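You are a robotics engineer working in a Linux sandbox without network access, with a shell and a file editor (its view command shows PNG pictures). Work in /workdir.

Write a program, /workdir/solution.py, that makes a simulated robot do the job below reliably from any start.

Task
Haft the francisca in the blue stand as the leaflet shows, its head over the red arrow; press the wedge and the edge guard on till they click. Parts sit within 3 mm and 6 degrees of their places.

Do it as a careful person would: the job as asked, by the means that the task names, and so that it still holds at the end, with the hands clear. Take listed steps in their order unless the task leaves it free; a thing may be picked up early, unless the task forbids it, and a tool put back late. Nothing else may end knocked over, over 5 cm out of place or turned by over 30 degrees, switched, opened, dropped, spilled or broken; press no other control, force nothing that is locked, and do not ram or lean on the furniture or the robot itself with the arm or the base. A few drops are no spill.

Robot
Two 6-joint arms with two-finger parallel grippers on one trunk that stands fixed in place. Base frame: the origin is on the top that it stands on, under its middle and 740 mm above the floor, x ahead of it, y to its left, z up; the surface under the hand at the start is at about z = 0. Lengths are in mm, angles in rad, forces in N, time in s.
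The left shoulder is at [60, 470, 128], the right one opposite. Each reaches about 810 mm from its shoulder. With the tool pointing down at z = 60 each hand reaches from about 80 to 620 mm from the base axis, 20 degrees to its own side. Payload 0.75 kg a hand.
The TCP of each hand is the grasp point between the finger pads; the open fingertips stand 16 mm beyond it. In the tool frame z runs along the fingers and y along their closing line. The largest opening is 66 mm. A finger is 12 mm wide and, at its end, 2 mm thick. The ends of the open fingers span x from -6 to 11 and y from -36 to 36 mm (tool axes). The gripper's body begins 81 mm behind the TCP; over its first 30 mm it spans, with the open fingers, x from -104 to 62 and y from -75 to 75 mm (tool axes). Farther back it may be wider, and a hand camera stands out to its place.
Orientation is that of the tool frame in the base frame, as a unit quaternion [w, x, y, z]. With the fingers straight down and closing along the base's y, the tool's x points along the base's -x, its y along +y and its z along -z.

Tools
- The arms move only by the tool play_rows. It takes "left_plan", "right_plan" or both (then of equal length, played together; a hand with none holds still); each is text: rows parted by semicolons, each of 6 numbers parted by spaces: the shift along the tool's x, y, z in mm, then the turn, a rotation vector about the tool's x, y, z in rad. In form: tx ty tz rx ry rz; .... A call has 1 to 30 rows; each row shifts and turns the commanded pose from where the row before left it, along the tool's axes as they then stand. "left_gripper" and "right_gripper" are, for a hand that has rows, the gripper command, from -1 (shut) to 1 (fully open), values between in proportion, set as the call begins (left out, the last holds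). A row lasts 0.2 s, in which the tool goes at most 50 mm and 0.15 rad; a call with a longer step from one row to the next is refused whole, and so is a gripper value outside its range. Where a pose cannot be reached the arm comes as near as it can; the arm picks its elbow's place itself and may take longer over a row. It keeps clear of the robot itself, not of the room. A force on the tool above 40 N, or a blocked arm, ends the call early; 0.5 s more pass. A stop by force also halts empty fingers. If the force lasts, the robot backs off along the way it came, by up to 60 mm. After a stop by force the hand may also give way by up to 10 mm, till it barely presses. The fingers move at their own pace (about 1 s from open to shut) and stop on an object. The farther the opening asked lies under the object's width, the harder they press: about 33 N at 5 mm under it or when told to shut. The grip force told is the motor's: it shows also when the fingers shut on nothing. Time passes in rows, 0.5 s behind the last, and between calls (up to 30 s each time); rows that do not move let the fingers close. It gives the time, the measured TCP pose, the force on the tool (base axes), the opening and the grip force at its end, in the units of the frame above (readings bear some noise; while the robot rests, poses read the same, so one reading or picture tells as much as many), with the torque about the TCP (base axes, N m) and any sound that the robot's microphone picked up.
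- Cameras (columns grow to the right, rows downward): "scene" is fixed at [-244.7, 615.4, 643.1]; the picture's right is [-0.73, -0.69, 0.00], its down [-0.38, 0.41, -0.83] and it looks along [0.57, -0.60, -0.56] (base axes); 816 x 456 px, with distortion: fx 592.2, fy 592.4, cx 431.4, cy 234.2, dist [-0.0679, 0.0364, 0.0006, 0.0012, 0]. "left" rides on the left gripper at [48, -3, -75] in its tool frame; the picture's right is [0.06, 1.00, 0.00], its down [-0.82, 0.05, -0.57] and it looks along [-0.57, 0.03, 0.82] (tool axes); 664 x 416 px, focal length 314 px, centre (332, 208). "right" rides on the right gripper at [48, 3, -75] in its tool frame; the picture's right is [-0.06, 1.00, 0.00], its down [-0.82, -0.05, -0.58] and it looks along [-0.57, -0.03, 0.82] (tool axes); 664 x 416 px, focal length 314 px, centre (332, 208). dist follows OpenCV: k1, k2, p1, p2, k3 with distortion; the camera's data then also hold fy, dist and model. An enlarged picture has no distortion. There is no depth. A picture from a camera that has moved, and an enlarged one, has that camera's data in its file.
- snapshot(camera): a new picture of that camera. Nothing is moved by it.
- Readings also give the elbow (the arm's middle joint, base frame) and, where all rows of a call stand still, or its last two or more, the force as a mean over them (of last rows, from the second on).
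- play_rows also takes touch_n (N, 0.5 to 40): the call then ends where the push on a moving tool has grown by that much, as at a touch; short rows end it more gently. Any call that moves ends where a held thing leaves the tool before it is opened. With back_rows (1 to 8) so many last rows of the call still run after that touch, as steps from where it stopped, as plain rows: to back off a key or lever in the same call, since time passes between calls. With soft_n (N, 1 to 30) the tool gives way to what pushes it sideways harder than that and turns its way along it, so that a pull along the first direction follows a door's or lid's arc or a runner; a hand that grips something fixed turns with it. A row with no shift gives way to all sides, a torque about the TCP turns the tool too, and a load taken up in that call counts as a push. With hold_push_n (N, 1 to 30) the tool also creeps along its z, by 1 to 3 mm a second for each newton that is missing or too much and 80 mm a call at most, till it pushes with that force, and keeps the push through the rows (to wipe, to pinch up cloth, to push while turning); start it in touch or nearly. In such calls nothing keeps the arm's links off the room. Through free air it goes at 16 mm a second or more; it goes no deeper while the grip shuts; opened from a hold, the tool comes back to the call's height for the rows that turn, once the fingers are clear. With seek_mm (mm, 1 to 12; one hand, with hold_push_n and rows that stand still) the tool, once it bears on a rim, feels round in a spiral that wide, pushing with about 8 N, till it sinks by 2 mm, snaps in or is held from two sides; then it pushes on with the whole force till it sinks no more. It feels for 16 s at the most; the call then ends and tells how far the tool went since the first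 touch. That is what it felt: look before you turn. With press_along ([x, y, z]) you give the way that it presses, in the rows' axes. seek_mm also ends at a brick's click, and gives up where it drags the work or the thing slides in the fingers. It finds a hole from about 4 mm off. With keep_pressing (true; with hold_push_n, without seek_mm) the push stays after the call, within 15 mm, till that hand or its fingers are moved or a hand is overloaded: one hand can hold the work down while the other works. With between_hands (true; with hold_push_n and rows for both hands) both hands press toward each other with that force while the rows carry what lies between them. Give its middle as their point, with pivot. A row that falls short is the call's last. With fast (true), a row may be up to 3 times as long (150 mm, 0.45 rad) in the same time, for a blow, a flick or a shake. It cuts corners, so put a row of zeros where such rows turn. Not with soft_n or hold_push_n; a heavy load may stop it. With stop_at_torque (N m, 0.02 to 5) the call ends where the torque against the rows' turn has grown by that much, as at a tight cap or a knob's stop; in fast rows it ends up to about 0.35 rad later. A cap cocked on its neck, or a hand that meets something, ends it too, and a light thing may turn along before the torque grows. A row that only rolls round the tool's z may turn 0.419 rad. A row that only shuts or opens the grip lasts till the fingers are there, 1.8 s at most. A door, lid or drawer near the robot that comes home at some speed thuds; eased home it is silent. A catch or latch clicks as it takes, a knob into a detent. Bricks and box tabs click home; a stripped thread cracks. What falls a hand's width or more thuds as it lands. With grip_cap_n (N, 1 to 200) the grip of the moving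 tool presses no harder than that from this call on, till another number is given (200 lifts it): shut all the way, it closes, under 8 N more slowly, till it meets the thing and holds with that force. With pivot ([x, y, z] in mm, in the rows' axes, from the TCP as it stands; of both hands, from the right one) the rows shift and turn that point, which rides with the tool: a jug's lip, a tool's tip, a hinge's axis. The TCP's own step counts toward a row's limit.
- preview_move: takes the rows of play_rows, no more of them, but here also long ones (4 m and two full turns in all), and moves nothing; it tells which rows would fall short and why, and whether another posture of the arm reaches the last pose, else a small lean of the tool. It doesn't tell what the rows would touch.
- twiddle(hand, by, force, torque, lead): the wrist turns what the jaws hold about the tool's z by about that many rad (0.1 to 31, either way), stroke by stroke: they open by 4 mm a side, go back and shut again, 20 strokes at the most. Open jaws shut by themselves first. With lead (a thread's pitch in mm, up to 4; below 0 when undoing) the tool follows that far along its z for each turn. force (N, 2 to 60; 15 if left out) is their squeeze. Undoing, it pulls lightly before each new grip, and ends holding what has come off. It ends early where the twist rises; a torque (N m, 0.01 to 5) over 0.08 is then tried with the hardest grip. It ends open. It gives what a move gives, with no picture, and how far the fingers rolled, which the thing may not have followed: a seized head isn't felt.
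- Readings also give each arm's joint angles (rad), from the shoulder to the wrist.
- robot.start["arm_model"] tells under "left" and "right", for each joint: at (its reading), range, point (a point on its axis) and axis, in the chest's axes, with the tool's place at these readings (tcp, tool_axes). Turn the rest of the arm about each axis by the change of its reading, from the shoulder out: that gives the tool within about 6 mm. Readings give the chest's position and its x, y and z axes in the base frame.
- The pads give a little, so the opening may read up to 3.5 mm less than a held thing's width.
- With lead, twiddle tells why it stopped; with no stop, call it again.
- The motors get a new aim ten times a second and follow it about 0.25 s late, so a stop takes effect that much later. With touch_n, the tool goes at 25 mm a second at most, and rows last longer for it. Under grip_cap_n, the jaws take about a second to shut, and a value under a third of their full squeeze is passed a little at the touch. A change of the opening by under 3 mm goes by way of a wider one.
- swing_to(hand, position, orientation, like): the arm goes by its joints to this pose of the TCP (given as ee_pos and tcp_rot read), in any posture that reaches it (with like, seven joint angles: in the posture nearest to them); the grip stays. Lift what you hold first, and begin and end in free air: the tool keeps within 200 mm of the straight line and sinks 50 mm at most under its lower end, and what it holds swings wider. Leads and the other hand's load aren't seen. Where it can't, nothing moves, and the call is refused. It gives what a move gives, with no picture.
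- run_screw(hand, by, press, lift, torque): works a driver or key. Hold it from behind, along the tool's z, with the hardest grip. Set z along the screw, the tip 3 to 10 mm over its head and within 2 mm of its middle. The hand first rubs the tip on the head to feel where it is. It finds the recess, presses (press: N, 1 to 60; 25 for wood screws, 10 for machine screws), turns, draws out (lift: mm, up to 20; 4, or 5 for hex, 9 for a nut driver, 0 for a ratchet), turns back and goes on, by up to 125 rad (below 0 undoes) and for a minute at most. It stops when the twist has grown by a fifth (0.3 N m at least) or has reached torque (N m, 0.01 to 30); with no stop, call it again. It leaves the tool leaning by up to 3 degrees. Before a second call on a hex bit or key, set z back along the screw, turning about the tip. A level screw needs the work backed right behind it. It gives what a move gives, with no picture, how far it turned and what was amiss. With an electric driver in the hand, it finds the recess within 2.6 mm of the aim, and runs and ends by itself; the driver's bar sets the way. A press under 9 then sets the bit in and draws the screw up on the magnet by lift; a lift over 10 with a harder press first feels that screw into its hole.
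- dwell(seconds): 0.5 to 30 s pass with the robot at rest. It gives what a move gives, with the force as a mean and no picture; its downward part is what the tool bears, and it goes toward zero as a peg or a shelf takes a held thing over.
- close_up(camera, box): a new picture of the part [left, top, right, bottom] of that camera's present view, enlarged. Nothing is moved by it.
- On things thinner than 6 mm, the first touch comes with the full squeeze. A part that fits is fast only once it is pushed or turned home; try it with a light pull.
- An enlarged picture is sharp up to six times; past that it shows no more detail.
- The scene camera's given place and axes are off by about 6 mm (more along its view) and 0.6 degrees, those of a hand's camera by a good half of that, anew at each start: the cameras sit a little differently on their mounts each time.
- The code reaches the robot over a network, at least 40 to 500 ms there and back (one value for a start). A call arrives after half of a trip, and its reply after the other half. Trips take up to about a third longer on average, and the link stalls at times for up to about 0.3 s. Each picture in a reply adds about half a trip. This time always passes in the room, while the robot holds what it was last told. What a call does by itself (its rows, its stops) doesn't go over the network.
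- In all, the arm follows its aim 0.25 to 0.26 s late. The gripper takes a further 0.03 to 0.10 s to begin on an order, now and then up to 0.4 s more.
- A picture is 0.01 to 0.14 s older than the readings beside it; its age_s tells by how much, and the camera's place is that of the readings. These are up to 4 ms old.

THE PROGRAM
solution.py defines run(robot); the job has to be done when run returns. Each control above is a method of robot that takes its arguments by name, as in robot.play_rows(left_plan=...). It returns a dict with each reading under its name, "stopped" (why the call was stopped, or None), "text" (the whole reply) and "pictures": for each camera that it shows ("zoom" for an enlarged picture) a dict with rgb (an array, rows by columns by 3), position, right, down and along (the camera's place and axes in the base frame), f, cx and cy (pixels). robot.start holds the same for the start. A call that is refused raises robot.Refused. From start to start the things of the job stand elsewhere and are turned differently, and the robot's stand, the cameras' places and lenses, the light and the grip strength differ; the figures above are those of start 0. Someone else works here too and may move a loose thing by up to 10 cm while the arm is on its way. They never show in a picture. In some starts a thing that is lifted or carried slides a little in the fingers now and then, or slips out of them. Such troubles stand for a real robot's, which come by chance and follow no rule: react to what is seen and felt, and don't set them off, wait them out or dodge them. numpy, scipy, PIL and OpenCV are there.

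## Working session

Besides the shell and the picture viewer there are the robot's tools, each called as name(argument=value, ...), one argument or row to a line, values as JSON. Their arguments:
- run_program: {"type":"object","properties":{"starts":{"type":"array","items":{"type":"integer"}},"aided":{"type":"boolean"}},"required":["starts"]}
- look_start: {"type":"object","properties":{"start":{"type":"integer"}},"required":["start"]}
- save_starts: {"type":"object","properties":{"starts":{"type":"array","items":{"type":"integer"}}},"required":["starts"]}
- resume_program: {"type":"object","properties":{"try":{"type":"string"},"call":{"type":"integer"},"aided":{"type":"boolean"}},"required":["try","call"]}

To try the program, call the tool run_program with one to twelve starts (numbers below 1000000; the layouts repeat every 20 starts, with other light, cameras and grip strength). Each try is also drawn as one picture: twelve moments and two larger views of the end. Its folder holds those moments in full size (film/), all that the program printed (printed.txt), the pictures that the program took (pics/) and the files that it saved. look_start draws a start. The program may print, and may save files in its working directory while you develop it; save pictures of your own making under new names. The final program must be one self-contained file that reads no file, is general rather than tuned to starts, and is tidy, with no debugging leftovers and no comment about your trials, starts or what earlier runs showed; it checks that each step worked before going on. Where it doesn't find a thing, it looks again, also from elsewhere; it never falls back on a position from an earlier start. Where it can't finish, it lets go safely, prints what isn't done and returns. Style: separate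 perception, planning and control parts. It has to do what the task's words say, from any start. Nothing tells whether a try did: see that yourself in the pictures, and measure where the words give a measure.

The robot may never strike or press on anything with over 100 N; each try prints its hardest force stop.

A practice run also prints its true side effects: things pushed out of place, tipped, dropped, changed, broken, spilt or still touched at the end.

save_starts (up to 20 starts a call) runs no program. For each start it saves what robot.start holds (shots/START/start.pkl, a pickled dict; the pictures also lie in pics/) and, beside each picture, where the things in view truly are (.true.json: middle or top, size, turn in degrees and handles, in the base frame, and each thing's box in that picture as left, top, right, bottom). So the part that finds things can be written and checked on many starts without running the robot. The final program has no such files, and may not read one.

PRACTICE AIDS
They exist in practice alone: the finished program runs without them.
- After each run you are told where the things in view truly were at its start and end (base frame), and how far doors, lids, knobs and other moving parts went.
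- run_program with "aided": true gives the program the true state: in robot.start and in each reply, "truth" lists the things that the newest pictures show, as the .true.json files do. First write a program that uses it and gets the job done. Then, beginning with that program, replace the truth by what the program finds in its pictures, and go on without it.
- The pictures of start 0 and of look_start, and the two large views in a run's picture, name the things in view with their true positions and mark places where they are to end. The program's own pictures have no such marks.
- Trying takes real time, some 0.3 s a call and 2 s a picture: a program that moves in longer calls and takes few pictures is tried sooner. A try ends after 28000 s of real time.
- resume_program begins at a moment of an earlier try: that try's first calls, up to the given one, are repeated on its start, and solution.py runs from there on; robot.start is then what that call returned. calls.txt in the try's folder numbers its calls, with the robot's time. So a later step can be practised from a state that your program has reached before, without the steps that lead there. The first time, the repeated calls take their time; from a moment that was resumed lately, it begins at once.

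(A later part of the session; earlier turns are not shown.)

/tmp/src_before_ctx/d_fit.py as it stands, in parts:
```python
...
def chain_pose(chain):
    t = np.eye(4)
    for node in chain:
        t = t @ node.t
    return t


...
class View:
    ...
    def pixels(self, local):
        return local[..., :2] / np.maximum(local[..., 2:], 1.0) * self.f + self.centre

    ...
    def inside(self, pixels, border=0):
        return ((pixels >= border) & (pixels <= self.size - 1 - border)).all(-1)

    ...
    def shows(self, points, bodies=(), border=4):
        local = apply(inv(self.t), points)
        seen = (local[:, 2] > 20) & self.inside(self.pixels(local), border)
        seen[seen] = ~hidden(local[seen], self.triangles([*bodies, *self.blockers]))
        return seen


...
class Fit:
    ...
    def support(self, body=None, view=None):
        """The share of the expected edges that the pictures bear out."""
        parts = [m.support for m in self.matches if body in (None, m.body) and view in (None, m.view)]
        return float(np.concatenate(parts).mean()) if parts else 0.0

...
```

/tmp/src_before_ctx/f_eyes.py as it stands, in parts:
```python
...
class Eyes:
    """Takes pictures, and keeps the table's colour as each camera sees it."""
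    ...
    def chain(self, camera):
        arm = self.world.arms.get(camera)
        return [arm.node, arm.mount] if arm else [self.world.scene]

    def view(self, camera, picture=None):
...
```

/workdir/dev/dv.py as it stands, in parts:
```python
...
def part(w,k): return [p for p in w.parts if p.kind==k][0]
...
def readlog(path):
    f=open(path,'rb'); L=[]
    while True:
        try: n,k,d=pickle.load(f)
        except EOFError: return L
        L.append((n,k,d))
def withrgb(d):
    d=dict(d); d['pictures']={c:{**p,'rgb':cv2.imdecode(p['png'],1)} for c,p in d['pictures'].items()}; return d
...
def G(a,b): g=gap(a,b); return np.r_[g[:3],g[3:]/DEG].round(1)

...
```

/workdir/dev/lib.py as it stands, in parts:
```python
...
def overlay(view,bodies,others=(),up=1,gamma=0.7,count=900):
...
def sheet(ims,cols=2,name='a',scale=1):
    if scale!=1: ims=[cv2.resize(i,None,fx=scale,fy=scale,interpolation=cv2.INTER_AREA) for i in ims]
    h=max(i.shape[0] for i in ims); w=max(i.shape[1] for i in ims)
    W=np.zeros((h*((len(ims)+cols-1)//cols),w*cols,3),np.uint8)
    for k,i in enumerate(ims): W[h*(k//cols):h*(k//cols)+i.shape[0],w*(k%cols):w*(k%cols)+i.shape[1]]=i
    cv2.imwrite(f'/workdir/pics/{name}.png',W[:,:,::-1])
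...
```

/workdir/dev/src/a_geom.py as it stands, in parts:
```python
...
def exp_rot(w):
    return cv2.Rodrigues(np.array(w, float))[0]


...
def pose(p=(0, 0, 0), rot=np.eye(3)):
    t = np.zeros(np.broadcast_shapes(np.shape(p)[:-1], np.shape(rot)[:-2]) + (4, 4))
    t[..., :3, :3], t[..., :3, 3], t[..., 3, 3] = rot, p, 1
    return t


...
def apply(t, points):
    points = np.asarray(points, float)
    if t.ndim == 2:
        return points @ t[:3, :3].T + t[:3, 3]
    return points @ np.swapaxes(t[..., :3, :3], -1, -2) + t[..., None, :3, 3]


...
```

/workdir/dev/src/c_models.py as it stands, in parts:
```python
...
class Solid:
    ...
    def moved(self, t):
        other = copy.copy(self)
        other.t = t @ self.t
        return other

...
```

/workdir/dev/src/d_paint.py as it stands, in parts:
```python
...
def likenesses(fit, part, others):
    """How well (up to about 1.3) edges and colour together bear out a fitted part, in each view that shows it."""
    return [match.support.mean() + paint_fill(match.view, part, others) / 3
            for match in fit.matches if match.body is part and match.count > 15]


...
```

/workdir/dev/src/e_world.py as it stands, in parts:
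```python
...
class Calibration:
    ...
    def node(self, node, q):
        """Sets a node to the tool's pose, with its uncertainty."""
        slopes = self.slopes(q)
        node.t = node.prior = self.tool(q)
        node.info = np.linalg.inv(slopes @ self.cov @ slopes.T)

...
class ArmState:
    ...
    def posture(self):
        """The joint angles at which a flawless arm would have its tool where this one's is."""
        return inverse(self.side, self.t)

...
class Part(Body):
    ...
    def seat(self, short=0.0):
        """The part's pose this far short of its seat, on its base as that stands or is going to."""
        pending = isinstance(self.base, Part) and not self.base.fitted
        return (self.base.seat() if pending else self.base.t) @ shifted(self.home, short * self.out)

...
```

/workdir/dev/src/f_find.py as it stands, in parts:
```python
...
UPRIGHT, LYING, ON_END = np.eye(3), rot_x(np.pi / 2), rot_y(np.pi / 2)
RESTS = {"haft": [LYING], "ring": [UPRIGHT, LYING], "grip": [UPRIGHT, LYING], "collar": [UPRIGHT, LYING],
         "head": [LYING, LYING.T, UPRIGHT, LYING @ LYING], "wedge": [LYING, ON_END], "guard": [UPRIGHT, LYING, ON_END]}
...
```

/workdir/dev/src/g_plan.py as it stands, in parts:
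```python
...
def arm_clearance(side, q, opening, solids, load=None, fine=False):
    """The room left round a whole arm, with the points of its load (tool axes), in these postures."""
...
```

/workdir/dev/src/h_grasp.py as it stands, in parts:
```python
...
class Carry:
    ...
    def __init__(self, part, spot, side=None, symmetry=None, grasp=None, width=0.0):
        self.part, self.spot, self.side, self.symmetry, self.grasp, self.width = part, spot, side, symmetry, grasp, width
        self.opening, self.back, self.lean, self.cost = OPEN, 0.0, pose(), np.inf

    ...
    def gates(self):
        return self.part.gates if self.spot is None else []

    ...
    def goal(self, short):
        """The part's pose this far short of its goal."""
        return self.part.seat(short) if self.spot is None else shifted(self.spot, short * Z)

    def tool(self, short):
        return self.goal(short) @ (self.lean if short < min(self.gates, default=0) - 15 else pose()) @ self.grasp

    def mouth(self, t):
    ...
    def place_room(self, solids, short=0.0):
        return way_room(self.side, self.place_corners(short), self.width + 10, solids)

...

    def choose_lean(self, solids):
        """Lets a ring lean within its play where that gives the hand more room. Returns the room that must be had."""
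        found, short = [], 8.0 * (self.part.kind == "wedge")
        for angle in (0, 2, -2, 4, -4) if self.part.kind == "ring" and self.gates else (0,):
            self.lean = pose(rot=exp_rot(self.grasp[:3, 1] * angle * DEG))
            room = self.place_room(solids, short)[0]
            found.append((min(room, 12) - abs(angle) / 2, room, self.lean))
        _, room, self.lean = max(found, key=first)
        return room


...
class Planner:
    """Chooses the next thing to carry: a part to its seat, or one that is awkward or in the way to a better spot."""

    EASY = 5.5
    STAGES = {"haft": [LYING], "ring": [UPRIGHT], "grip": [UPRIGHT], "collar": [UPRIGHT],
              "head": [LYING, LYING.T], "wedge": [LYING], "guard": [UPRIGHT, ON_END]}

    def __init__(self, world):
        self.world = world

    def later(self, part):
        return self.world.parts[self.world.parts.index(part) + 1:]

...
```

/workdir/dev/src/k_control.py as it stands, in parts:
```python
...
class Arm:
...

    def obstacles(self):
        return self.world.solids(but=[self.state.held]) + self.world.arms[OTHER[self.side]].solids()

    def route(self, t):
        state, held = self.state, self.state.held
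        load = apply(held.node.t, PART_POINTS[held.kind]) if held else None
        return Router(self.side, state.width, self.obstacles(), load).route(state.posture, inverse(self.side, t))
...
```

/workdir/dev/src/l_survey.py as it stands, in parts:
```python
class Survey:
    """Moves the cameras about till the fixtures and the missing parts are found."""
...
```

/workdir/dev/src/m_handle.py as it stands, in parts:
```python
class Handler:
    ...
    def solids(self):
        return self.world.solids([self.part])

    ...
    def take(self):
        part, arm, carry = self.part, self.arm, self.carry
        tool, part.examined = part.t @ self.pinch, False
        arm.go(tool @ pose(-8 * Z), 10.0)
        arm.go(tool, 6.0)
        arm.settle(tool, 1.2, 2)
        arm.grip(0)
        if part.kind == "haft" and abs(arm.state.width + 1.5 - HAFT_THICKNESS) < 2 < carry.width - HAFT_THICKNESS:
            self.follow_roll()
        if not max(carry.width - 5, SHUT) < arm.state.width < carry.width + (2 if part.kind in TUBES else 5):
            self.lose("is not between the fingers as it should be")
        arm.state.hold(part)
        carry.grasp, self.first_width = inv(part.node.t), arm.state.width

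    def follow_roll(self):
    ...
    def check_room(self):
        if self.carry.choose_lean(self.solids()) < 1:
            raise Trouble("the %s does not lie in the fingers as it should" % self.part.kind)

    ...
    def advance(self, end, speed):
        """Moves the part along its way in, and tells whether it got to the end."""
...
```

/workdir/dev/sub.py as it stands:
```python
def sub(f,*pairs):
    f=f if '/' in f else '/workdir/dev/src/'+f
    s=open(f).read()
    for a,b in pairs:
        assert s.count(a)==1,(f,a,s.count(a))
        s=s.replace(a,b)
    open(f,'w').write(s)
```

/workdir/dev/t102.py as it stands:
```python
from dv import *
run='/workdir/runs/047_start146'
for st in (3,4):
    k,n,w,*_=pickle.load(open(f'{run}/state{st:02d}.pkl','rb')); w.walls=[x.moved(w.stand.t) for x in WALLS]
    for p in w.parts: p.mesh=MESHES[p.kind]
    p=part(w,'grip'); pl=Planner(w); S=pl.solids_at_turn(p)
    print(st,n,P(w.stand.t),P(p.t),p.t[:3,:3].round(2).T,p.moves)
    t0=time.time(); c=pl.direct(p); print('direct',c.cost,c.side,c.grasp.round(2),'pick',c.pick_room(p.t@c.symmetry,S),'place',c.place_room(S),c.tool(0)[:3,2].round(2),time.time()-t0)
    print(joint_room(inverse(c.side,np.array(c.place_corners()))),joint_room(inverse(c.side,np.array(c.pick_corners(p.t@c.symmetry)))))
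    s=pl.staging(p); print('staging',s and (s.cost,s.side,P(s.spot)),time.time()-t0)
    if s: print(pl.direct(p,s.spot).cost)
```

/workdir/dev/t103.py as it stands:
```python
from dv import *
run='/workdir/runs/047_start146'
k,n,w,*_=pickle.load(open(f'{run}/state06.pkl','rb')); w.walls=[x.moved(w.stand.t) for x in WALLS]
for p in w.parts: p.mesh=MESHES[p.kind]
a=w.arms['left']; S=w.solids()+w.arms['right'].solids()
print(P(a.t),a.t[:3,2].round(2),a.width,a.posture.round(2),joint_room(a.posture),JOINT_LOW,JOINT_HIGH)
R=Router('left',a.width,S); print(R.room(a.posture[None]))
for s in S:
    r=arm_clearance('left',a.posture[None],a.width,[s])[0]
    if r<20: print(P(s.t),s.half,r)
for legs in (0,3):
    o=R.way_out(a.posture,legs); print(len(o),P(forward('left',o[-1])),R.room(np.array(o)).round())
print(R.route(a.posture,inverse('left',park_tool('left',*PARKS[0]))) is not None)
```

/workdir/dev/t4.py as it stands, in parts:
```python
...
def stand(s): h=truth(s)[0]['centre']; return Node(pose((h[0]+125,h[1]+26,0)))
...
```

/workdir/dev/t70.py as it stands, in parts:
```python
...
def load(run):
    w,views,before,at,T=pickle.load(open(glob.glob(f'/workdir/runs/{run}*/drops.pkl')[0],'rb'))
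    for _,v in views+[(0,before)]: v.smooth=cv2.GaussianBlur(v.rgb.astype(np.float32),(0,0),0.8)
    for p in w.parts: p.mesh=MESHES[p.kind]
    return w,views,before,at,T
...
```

```bash
cd /workdir/dev; cat rp.py | head -30; cat lib.py; cat > rj.py <<'E'
"""replays a job from a saved state with the recorded replies"""
from dv import *
import lib,collections
class Stop(BaseException): pass
class Fake:
    class Refused(Exception): pass
    def __init__(s,L,n,lens,upto): s.L,s.n,s.upto=L,n,upto; s.start={'pictures':lens}
    def __getattr__(s,name):
        def f(**k):
            if s.n>=s.upto: raise Stop
            s.n+=1; m,kk,d=s.L[s.n]
            if m!=name: print('diverged at',s.n,m,name); raise Stop
            s.last=d; return withrgb(d)
        return f
def job(run,st,upto):
    run=glob.glob(f'/workdir/runs/{run}*')[0]
    k,n,w,samples,prep,arms,lens=pickle.load(open(f'{run}/state{int(st):02d}.pkl','rb')); r=Fake(readlog(run+'/log.pkl'),n,lens,upto)
    for p in w.parts: p.mesh=MESHES[p.kind]
    w.keep_outs=WIDE_KEEP_OUTS; w.walls=[x.moved(w.stand.t) for x in WALLS]; j=Job.__new__(Job); j.world=w; j.eyes=Eyes(r,w); j.eyes.samples=samples; j.arms={h:Arm(r,w,h) for h in HANDS}; j.prepared=prep
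    for h,a in j.arms.items(): a.joints,a.aim,a.aim_known=arms[h]
    j.survey=Survey(w,j.eyes,j.arms); j.survey.calibrated=True; j.troubles=collections.Counter(); j.planner=Planner(w)
    j.survey.earlier={}; j.r=r
    return j
def go(j):
    try:
        while True: j.advance()
    except Stop: pass
E
cat > t104.py <<'E'
from rj import *
j=job('047_start153',2,107)
bg=lib.best_guess
def b(views,part,guesses,others,cameras=(),favour=0.03):
    if favour==0.12:
        ims=[]
        for k,t in enumerate(guesses):
            part.node.t=part.node.prior=inv(chain_pose(part.chain[:-1]))@t
            f=Fit(views,[part],[part.node],(7,4,2,1.2),others,160)
            print(k,G(part.seat(),part.t),np.round(likenesses(f,part,others),2),[(m.count,round(m.support.mean(),2)) for m in f.matches if m.body is part])
            if k==0: sheet([overlay(v,[part],others,count=300) for v in views],2)
    return bg(views,part,guesses,others,cameras,favour)
lib.best_guess=b
go(j)
E
grep -n "STATE" /workdir/runs/047_start153/dev.txt | head -4; python t104.py
```

```text
"""replays a logged run with the code that it ran: python3 -c 'import rp' with RUN=028"""
import os,glob,sys
RUN=glob.glob('/workdir/runs/%s*'%os.environ['RUN'])[0]; os.environ.setdefault('SRC',RUN+'/src')
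from dv import *
import lib
class Done(BaseException): pass
class Fake:
    class Refused(Exception): pass
    def __init__(s,until=10**9):
        s.L=readlog(RUN+'/log.pkl'); s.start=withrgb(s.L[0][2]); s.i=0; s.n=0; s.until=until
    def __getattr__(s,n):
        def f(**k):
            s.i+=1; s.n+=1
            if s.i>=len(s.L) or s.n>s.until: raise Done
            m,kk,d=s.L[s.i]; assert m==n,(s.i,m,n); s.last=withrgb(d); return s.last
        return f
def wrap(cls,name,before=None,after=None):
    f=getattr(cls,name)
    def g(self,*a,**k):
        ctx=before(self,*a,**k) if before else None
        r=f(self,*a,**k)
        if after: after(self,r,ctx,*a,**k)
        return r
    setattr(cls,name,g)
def go(r):
    try: lib.run(r)
    except Done: pass
"""dev loader: executes the source parts in one namespace"""
import glob,os,json,pickle,sys
_d=os.path.dirname(os.path.abspath(__file__))
for _f in sorted(glob.glob(os.environ.get('SRC',_d+'/src')+'/*.py')):
    exec(compile(open(_f).read(),_f,'exec'),globals())
np.set_printoptions(suppress=True,precision=2,linewidth=200)
def loadpic(f):
    c=json.load(open(f.replace('.png','.json'))); c={k:np.array(v) if isinstance(v,list) else v for k,v in c.items()}
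    c['rgb']=cv2.imread(f)[:,:,::-1].copy(); return c
def campose(c):
    u,_,vt=np.linalg.svd(np.c_[c['right'],c['down'],c['along']]); return pose(c['position'],u@vt)
def overlay(view,bodies,others=(),up=1,gamma=0.7,count=900):
    im=(255*(view.rgb/255.)**gamma).astype(np.uint8)
    im=cv2.resize(im,None,fx=up,fy=up,interpolation=cv2.INTER_CUBIC)
    tri=view.triangles(dict.fromkeys([*bodies,*others,*view.blockers]))
    for b in bodies:
        if not view.may_show(b): continue
        p=edge_points(view,b,tri,count)[0]
        for u,v in (view.pixels(p)+.5)*up-.5: im[int(round(v)),int(round(u))]=(0,255,0) 
    return im
def sheet(ims,cols=2,name='a',scale=1):
    if scale!=1: ims=[cv2.resize(i,None,fx=scale,fy=scale,interpolation=cv2.INTER_AREA) for i in ims]
    h=max(i.shape[0] for i in ims); w=max(i.shape[1] for i in ims)
    W=np.zeros((h*((len(ims)+cols-1)//cols),w*cols,3),np.uint8)
    for k,i in enumerate(ims): W[h*(k//cols):h*(k//cols)+i.shape[0],w*(k%cols):w*(k%cols)+i.shape[1]]=i
    cv2.imwrite(f'/workdir/pics/{name}.png',W[:,:,::-1])
def truth(s):
    return json.load(open(f'/workdir/shots/{s%20}/pics/000_scene.true.json'))['things']
2:STATE 1 call 3
48:STATE 2 call 72
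91:STATE 3 call 174
100:STATE 4 call 184
0 [-0.3 -0.5  0.1 -0.1  0.1  0.5] [0.93 0.38 0.68] [(122, np.float64(0.73)), (76, np.float64(0.32)), (81, np.float64(0.61))]
1 [-0.2 -0.5  5.6 -0.1  0.  -0.5] [0.88 0.25 0.7 ] [(118, np.float64(0.68)), (73, np.float64(0.22)), (79, np.float64(0.61))]
2 [-0.3 -0.6 16.1 -0.2  0.1  1.1] [0.89 0.2  0.76] [(110, np.float64(0.69)), (67, np.float64(0.18)), (72, np.float64(0.64))]
3 [-0.3 -0.4 26.4 -0.1  0.1 -0.5] [0.93 0.24 0.86] [(118, np.float64(0.7)), (61, np.float64(0.19)), (65, np.float64(0.68))]
4 [-0.2 -0.1 28.1 -0.   0.1  0.1] [0.94 0.17 0.89] [(120, np.float64(0.72)), (60, np.float64(0.15)), (66, np.float64(0.69))]
5 [-0.2 -0.4 37.5 -0.1  0.   0.8] [0.95 0.34 0.98] [(143, np.float64(0.71)), (150, np.float64(0.23)), (63, np.float64(0.76))]
6 [-0.2 -0.2 49.4 -0.1  0.1  0.8] [0.95 0.48 0.96] [(195, np.float64(0.73)), (127, np.float64(0.29)), (63, np.float64(0.71))]
7 [-0.2 -0.2 57.9 -0.3  0.2  1.7] [1.   0.58 0.91] [(232, np.float64(0.77)), (109, np.float64(0.33)), (67, np.float64(0.65))]
```

View /workdir/pics/a.png

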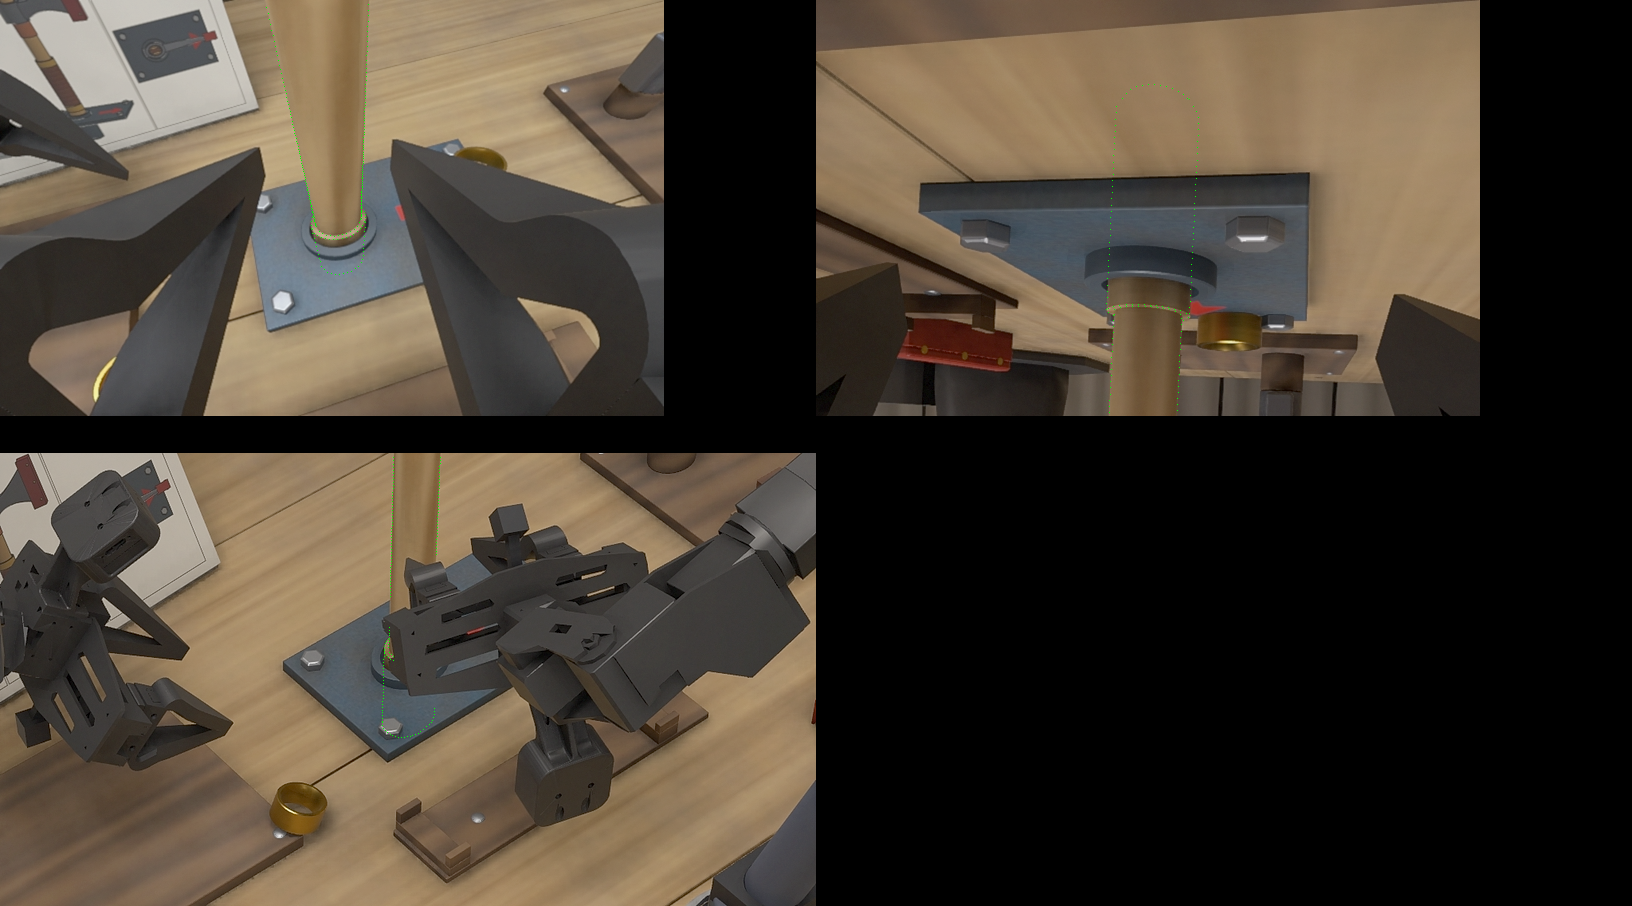

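```bash
cd /workdir/dev; sed -n 1,215p src/d_fit.py; sed -n 20,36p src/c_models.py
```

```text
# ======================================================================================
# Perception: fitting the models to the edges in pictures
# ======================================================================================

class Node:
    """A pose in a chain of poses, with a Gaussian prior."""

    def __init__(self, t, mm=1.0, deg=1.0):
        self.t = t.copy()
        self.expect(t, mm, deg)

    def expect(self, t, mm, deg, pivot=None):
        """Sets the prior, with its spreads along and about the axes of the node before it, at a pivot."""
        axes = np.kron(np.eye(2), t[:3, :3])
        if pivot is not None:
            axes[:3, 3:] = cross(t[:3, :3].T, pivot - t[:3, 3]).T
        self.prior = t.copy()
        self.info = axes.T @ np.diag(1 / np.r_[np.ones(3) * mm, np.ones(3) * deg * DEG] ** 2) @ axes


def chain_pose(chain):
    t = np.eye(4)
    for node in chain:
        t = t @ node.t
    return t


class Body:
    """A mesh at the end of a chain of nodes."""

    def __init__(self, mesh, *chain):
        self.mesh, self.chain = mesh, list(chain)

    @property
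    def t(self):
        return chain_pose(self.chain)


class View:
    """A picture without distortion, its camera's chain of nodes, and what blocks the sight."""

    def __init__(self, picture, chain, blockers=()):
        rgb = picture["rgb"]
        self.f, self.centre = float(picture["f"]), np.array([picture["cx"], picture["cy"]], float) - 0.5
        if "dist" in picture:
            k = np.array([[self.f, 0, self.centre[0]], [0, picture["fy"], self.centre[1]], [0, 0, 1]])
            new = k.copy()
            new[1, 1] = self.f
            rgb = cv2.undistort(rgb, k, np.array(picture["dist"], float), None, new)
        self.rgb, self.size = rgb, np.array(rgb.shape[1::-1])
        self.smooth = cv2.GaussianBlur(rgb.astype(np.float32), (0, 0), 0.8)
        self.chain, self.blockers, self.table = list(chain), list(blockers), None

    @property
    def t(self):
        return chain_pose(self.chain)

    def paints(self):
        return paint_chances(self.smooth, self.table).astype(np.float16)

    def sample(self, layer, points):
        """A layer's values where these points show, 0 outside the picture."""
        pixels, depth = self.project(points)
        at = np.rint(np.clip(pixels, 0, self.size - 1)).astype(int)
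        return layer[..., at[..., 1], at[..., 0]] * (self.inside(pixels) & (depth > 20))

    def freeze(self, node):
        """Keeps the view usable after the robot has moved on, with its camera at this node."""
        self.chain, self.blockers = [node], [Body(body.mesh, Node(body.t)) for body in self.blockers]
        return self

    def pixels(self, local):
        return local[..., :2] / np.maximum(local[..., 2:], 1.0) * self.f + self.centre

    def project(self, points):
        local = apply(inv(self.t), points)
        return self.pixels(local), local[..., 2]

    def rays(self, pixels):
        local = (np.asarray(pixels, float) - self.centre) / self.f
        return np.concatenate([local, np.ones_like(local[..., :1])], -1) @ self.t[:3, :3].T

    def on_level(self, pixels, z):
        d, origin = self.rays(pixels), self.t[:3, 3]
        return origin + d * ((z - origin[2]) / np.minimum(d[..., 2], -1e-3))[..., None]

    def inside(self, pixels, border=0):
        return ((pixels >= border) & (pixels <= self.size - 1 - border)).all(-1)

    def may_show(self, body):
        pixel, depth = self.project(apply(body.t, body.mesh.middle))
        if depth < body.mesh.radius * 1.2:
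            return depth > -body.mesh.radius
        return bool(self.inside(pixel, -1.5 * self.f * body.mesh.radius / (depth - body.mesh.radius)))

    def facing(self, body):
        """A body's points in the camera's axes, and which of its triangles face the camera."""
        rel = inv(self.t) @ body.t
        return apply(rel, body.mesh.v), body.mesh.normal @ inv(rel)[:3, 3] > body.mesh.offset

    def triangles(self, bodies):
        found = [np.zeros((0, 3, 3))]
        for body in bodies:
            if self.may_show(body):
                local, front = self.facing(body)
                found.append(local[body.mesh.f[front]])
        return np.vstack(found)

    def shows(self, points, bodies=(), border=4):
        local = apply(inv(self.t), points)
        seen = (local[:, 2] > 20) & self.inside(self.pixels(local), border)
        seen[seen] = ~hidden(local[seen], self.triangles([*bodies, *self.blockers]))
        return seen


def hidden(points, triangles, slack=1.0):
    """Which points (camera axes) lie more than slack behind one of the triangles."""
    if not len(points) or not len(triangles):
        return np.zeros(len(points), bool)
    flat = points[:, :2] / points[:, 2:]
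    depth = triangles[:, :, 2]
    corner = triangles[:, :, :2] / np.maximum(depth, 1.0)[:, :, None]
    near = (depth.max(1) > 0) & (depth.min(1) < points[:, 2].max())
    near &= (depth.min(1) < 1) | ((corner.max(1) > flat.min(0)) & (corner.min(1) < flat.max(0))).all(1)
    a, b, c = (triangles[near, i] for i in range(3))
    sides = [cross(b, a), cross(c, b), cross(a, c)]
    rays = (points / np.linalg.norm(points, axis=1, keepdims=True)).astype(np.float32)
    within = rays @ sides[0].T.astype(np.float32) >= 0
    for side in sides[1:]:
        within &= rays @ side.T.astype(np.float32) >= 0
    i, k = np.nonzero(within)
    normal = sum(sides)[k]
    reach = (normal * a[k]).sum(1) / np.maximum((normal * rays[i]).sum(1), 1e-9)
    out = np.zeros(len(points), bool)
    out[i[reach < np.linalg.norm(points[i], axis=1) - slack]] = True
    return out


def edge_points(view, body, triangles, count):
    """Points on a body's visible edges (camera axes), their normals in the picture, their edges, their spacing."""
    mesh = body.mesh
    local, front = view.facing(body)
    fronts = front[mesh.sides].sum(1)
    edges = np.nonzero(((fronts == 1) | (fronts == 2) & mesh.sharp) & (local[mesh.edges, 2] > 10).all(1))[0]
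    a, b = local[mesh.edges[edges, 0]], local[mesh.edges[edges, 1]]
    pa, pb = view.pixels(a), view.pixels(b)
    keep = ((np.maximum(pa, pb) > 0) & (np.minimum(pa, pb) < view.size)).all(1)
    edges, a, b, along = edges[keep], a[keep], b[keep], (pb - pa)[keep]
    length = np.linalg.norm(along, axis=1) + 1e-9
    total = np.minimum(length, view.size[0]).sum()
    if total < 10:
        return np.zeros((0, 3)), np.zeros((0, 2)), edges[:0], 1.0
    spacing = max(total / count, 2.5)
    ends = np.cumsum(length)
    at = np.arange(spacing / 2, ends[-1], spacing)
    k = np.searchsorted(ends, at)
    share = ((ends[k] - at) / length[k])[:, None]
    points = a[k] * share + b[k] * (1 - share)
    normals = along[k][:, ::-1] * [1, -1] / length[k, None]
    seen = view.inside(view.pixels(points), 3)
    seen[seen] = ~hidden(points[seen], triangles)
    return points[seen], normals[seen], edges[k[seen]], spacing


def edge_peaks(view, pixels, normals, reach, keep=4):
    """Offsets along the normals, and strengths (0 to 1), of the picture's edges near these pixels."""
    stride = max(1.0, reach / 30)
    offsets = np.arange(-np.ceil(reach / stride) - 2, np.ceil(reach / stride) + 3) * stride
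    line = pixels[:, None] + normals[:, None] * offsets[None, :, None]
    profile = 0
    for side in (-2.0, 0.0, 2.0):
        at = (line + normals[:, None, ::-1] * [side, -side]).astype(np.float32)
        profile = profile + cv2.remap(view.smooth, at, None, cv2.INTER_LINEAR, borderMode=cv2.BORDER_REPLICATE) / 3
    slope = np.linalg.norm(profile[:, 2:] - profile[:, :-2], axis=2) / 2
    slope *= 80 / (30 + profile[:, 1:-1].mean(2))
    before, mid, after = slope[:, :-2], slope[:, 1:-1], slope[:, 2:]
    power = np.where((mid >= before) & (mid > after), mid ** 2 / (mid ** 2 + 9.0), 0)
    fine = offsets[2:-2] + stride * np.clip((after - before) / (2 * (2 * mid - before - after) + 1e-6), -0.5, 0.5)
    best = np.argsort(-power, axis=1)[:, :keep]
    return np.take_along_axis(fine, best, 1), np.take_along_axis(power, best, 1)


class Match:
    """The edges of one body in one view, with how they move with the free nodes and as the body swells."""

    def __init__(self, view, body, triangles, free, reach_mm, count):
        self.view, self.body = view, body
        self.points, self.normals, edges, spacing = edge_points(view, body, triangles, count)
        self.count = len(self.points)
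        if not self.count:
            return
        p, n = self.points, self.normals
        self.scale = view.f / np.median(p[:, 2])
        self.lengths = spacing * p[:, 2] / view.f
        self.reach = float(np.clip(reach_mm * self.scale, 3, 90))
        self.offsets, self.power = edge_peaks(view, view.pixels(p), n, self.reach)
        self.noise = 0.5 + 0.06 * self.scale
        self.weight = min(1.0, spacing / 25) / (0.35 ** 2 + (0.12 * self.scale) ** 2)
        camera = view.t
        pull = np.c_[n, -(n * p[:, :2]).sum(1) / p[:, 2]] * (view.f / p[:, 2:]) @ camera[:3, :3].T
        world = apply(camera, p)
        self.swell, self.swelling = 0.0, (pull @ body.t[:3, :3] * body.mesh.outward[edges]).sum(1) * body.mesh.slack
        self.jac = np.zeros((self.count, 6 * len(free)))
        for sign, chain in ((1, body.chain), (-1, view.chain)):
            frame = np.eye(4)
            for node in chain:
                frame = frame @ node.t
                if node in free:
                    k, g = 6 * free.index(node), pull @ frame[:3, :3]
                    self.jac[:, k:k + 6] += sign * np.c_[g, cross(apply(inv(frame), world), g)]

    def equations(self, change, width):
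    blocks = [box(x0, x1, y - 7.5, y + 7.5, z0, z1, WALNUT) for y in (-80, 85)
              for x0, x1, z0, z1 in ((-144, -96, 4, 13), (-144, -139.6, 13, 20.5), (-100.4, -96, 13, 20.5))]
    return Mesh(box(-144, -96, -114.5, 92, 0, 4, WALNUT), *blocks)


def haft_mesh():
    profile = [(16, 11.4, 0), (18, 13.4, 3.2), (18, 13.4, 68), (15, 10.9, 68), (15, 10.9, 235.5),
               (12.5, 8.5, 235.5), (12.5, 8.5, 306.8), (10.3, 6.3, 312)]
    slot = [slab(-a, a, -b, b, z) for a, b, z in ((12.4, 1.0, 286), (11.9, 2.5, 306.8), (9.1, 2.9, 312))]
    return Mesh(turned_shell(profile, WOOD, n=40), loft(slot, WOOD))


def head_mesh():
    sections = []
    for x, low, high in ((17, 2.9, 34.5), (36, 11.4, 36.3), (55, 15.3, 43.5), (75, 14.3, 55.4),
                         (96, 6.8, 69.8), (116.5, -2.2, 80.2)):
        xs = np.array([116.5, 120.1, 121.4, 120.1, 116.5]) if x > 100 else np.full(5, x)
```

```bash
cd /workdir/dev; cat sub.py; grep -n "LYING\b" src/*.py | head; grep -n "choose_lean\|\.lean" src/*.py full.py; cat > e41.py <<'E'
from sub import sub
sub('d_fit.py',
('''    def shows(self, points, bodies=(), border=4):
        local = apply(inv(self.t), points)
        seen = (local[:, 2] > 20) & self.inside(self.pixels(local), border)
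''','''    def shows(self, points, bodies=(), border=4):
        local = apply(inv(self.t), points)
        seen = (local[:, 2] > 20) & (points[:, 2] > UNDER_TABLE) & self.inside(self.pixels(local), border)
'''),
('''    seen = view.inside(view.pixels(points), 3)
''','''    seen = view.inside(view.pixels(points), 3) & (apply(view.t, points)[:, 2] > UNDER_TABLE)
'''),
('''class Node:
''','''UNDER_TABLE = -7.0


class Node:
'''))
sub('k_control.py',
('''    def obstacles(self):
        return self.world.solids(but=[self.state.held]) + self.world.arms[OTHER[self.side]].solids()
''','''    def obstacles(self):
        """What the arm must keep clear of. Space where unseen things may lie does not count while the arm is in it."""
        state, world = self.state, self.world
        entered = [solid for solid in world.unknown if arm_clearance(self.side, state.posture[None], state.width, [solid]) < 0]
        return [solid for solid in world.solids([state.held]) if solid not in entered] + world.arms[OTHER[self.side]].solids()
'''))
sub('h_grasp.py',
('''self.opening, self.back, self.lean, self.cost = OPEN, 0.0, pose(), np.inf''','''self.opening, self.back, self.lean, self.floor, self.cost = OPEN, 0.0, pose(), -np.inf, np.inf'''),
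('''        return self.goal(short) @ (self.lean if short < min(self.gates, default=0) - 15 else pose()) @ self.grasp
''','''        if self.gates and short < self.gates[-1] - 15:
            return self.goal(max(short, self.floor)) @ self.lean @ self.grasp
        return self.goal(short) @ self.grasp
'''),
('''    def choose_lean(self, solids):
        """Lets a ring lean within its play where that gives the hand more room. Returns the room that must be had."""
        found, short = [], 8.0 * (self.part.kind == "wedge")
        for angle in (0, 2, -2, 4, -4) if self.part.kind == "ring" and self.gates else (0,):
            self.lean = pose(rot=exp_rot(self.grasp[:3, 1] * angle * DEG))
            room = self.place_room(solids, short)[0]
            found.append((min(room, 12) - abs(angle) / 2, room, self.lean))
        _, room, self.lean = max(found, key=first)
        return room
''','''    def find_room(self, solids):
        """Tells whether the hand has room at the seat. To that end a ring may lean, and a tube slide the last bit."""
        kind = self.part.kind
        for self.floor in (-np.inf, 5.0, 10.0) if kind in TUBES else (-np.inf,):
            found = []
            for angle in (0, 2, -2, 4, -4) if kind == "ring" else (0,):
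                self.lean = pose(rot=exp_rot(self.grasp[:3, 1] * angle * DEG))
                room = self.place_room(solids, 8.0 * (kind == "wedge"))[0]
                found.append((min(room, 12) - abs(angle) / 2, room, self.lean))
            _, room, self.lean = max(found, key=first)
            if room >= 1:
                return True
        return False
'''),
('''"grip": [UPRIGHT], "collar"''','''"grip": [UPRIGHT, LYING], "collar"'''))
sub('m_handle.py',
('''        if self.carry.choose_lean(self.solids()) < 1:''','''        if not self.carry.find_room(self.solids()):'''),
('''        carry.grasp, self.first_width = inv(part.node.t), arm.state.width
''','''        carry.grasp, carry.floor, self.first_width = inv(part.node.t), -np.inf, arm.state.width
'''))
E
python e41.py; python t104.py; python t102.py; python t103.py
```

```text
def sub(f,*pairs):
    f=f if '/' in f else '/workdir/dev/src/'+f
    s=open(f).read()
    for a,b in pairs:
        assert s.count(a)==1,(f,a,s.count(a))
        s=s.replace(a,b)
    open(f,'w').write(s)
src/f_find.py:80:UPRIGHT, LYING, ON_END = np.eye(3), rot_x(np.pi / 2), rot_y(np.pi / 2)
src/f_find.py:81:RESTS = {"haft": [LYING], "ring": [UPRIGHT, LYING], "grip": [UPRIGHT, LYING], "collar": [UPRIGHT, LYING],
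src/f_find.py:82:         "head": [LYING, LYING.T, UPRIGHT, LYING @ LYING], "wedge": [LYING, ON_END], "guard": [UPRIGHT, LYING, ON_END]}
src/h_grasp.py:193:    STAGES = {"haft": [LYING], "ring": [UPRIGHT], "grip": [UPRIGHT], "collar": [UPRIGHT],
src/h_grasp.py:194:              "head": [LYING, LYING.T], "wedge": [LYING], "guard": [UPRIGHT, ON_END]}
src/h_grasp.py:82:        self.opening, self.back, self.lean, self.cost = OPEN, 0.0, pose(), np.inf
src/h_grasp.py:102:        return self.goal(short) @ (self.lean if short < min(self.gates, default=0) - 15 else pose()) @ self.grasp
src/h_grasp.py:147:    def choose_lean(self, solids):
src/h_grasp.py:151:            self.lean = pose(rot=exp_rot(self.grasp[:3, 1] * angle * DEG))
src/h_grasp.py:153:            found.append((min(room, 12) - abs(angle) / 2, room, self.lean))
src/h_grasp.py:154:        _, room, self.lean = max(found, key=first)
src/m_handle.py:212:        if self.carry.choose_lean(self.solids()) < 1:
full.py:47:    wrap(Handler,'measure',None,lambda h,x,c,g:log('  measure gate',g,ms(h.carry),'lean %.0f'%(distance(pose(),h.carry.lean)[1]/DEG)))
0 [-0.3 -0.5  0.1 -0.1  0.1  0.4] [1.01 0.49 0.97] [(110, np.float64(0.8)), (48, np.float64(0.49)), (60, np.float64(0.79))]
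1 [-0.3 -0.5  0.1 -0.1  0.1  0.9] [1.02 0.5  0.98] [(109, np.float64(0.81)), (49, np.float64(0.49)), (60, np.float64(0.8))]
2 [-0.3 -0.5 15.3 -0.1  0.1  0.5] [0.93 0.24 0.93] [(104, np.float64(0.72)), (50, np.float64(0.24)), (59, np.float64(0.75))]
3 [-0.2 -0.5 16.6 -0.1  0.1  0.4] [0.95 0.25 0.95] [(104, np.float64(0.74)), (49, np.float64(0.24)), (58, np.float64(0.77))]
4 [-0.3 -0.3 27.6 -0.1  0.1  1.4] [0.96 0.2  1.  ] [(111, np.float64(0.73)), (49, np.float64(0.17)), (57, np.float64(0.8))]
5 [-0.2 -0.4 37.5 -0.1  0.   0.8] [0.95 0.34 0.98] [(143, np.float64(0.71)), (150, np.float64(0.23)), (63, np.float64(0.76))]
6 [-0.2 -0.2 49.4 -0.1  0.1  0.8] [0.95 0.48 0.96] [(195, np.float64(0.73)), (127, np.float64(0.29)), (63, np.float64(0.71))]
7 [-0.2 -0.2 57.9 -0.3  0.2  1.7] [1.   0.58 0.91] [(232, np.float64(0.77)), (109, np.float64(0.33)), (67, np.float64(0.65))]
3 154 [315.8 -18.8   0. ] [428.4  17.5  15.1] [[-0.15  0.97  0.17]
 [ 0.03 -0.17  0.99]
 [ 0.99  0.15  0.  ]] 0
direct 5.442956308043676 left [[ 0.   -0.97  0.26 -2.07]
 [ 0.    0.26  0.97 -7.73]
 [-1.    0.    0.   21.5 ]
 [ 0.    0.    0.    1.  ]] pick (np.float64(15.53735885936193), np.float64(1.390273542056675)) place (np.float64(11.884768646348665), np.float64(1.019205225608556)) [ 0.97 -0.26  0.  ] 2.991701364517212
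[0.75 0.75 0.42 0.41] [0.11 0.15 0.01]
staging (np.float64(3.719481280551043), 'right', array([ 500., -440.,   15.])) 8.228155851364136
1.2
4 159 [315.8 -18.8   0. ] [428.1  17.4  14.7] [[ 0.15 -0.97 -0.21]
 [-0.03  0.21 -0.98]
 [ 0.99  0.15 -0.  ]] 0
direct 8.310374894965356 left [[ 0.   -0.97  0.26 -2.07]
 [ 0.    0.26  0.97 -7.73]
 [-1.    0.    0.    3.5 ]
 [ 0.    0.    0.    1.  ]] pick (np.float64(20.64544279788447), np.float64(0.817136357391167)) place (np.float64(4.164143401682553), np.float64(5.059760997195745)) [ 0.97 -0.26  0.  ] 1.1774439811706543
[0.75 0.72 0.38 0.37] [0.13 0.18 0.05]
staging (np.float64(5.133322328877268), 'right', array([ 500., -440.,   15.])) 13.545630693435669
1.2
[286.8 -33.5 104.6] [ 0.98 -0.19 -0.03] 51.2 [ 1.51  0.73  1.58 -1.72  1.36  2.29] 0.42206211664182647 [-1.   -1.    0.55 -2.75  0.28 -2.85] [2.2  1.15 2.9  2.75 2.08 2.85]
[-45.37]
[ 0.  0. 72.] [36. 36. 28.] 12.838938481935926
[300.    0.   52.5] [400.  600.   52.5] -45.37387284714034
[314.7 -18.9 107.6] [15.   10.9  83.75] -2.7774573265736073
13 [ 286.8 -153.5  104.6] [-45. -45. -45. -45. -45. -45. -45. -45. -45. -45. -45. -45. -30.]
13 [ 286.8 -153.5  104.6] [-45. -45. -45. -45. -45. -45. -45. -45. -45. -45. -45. -45. -30.]
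False
```

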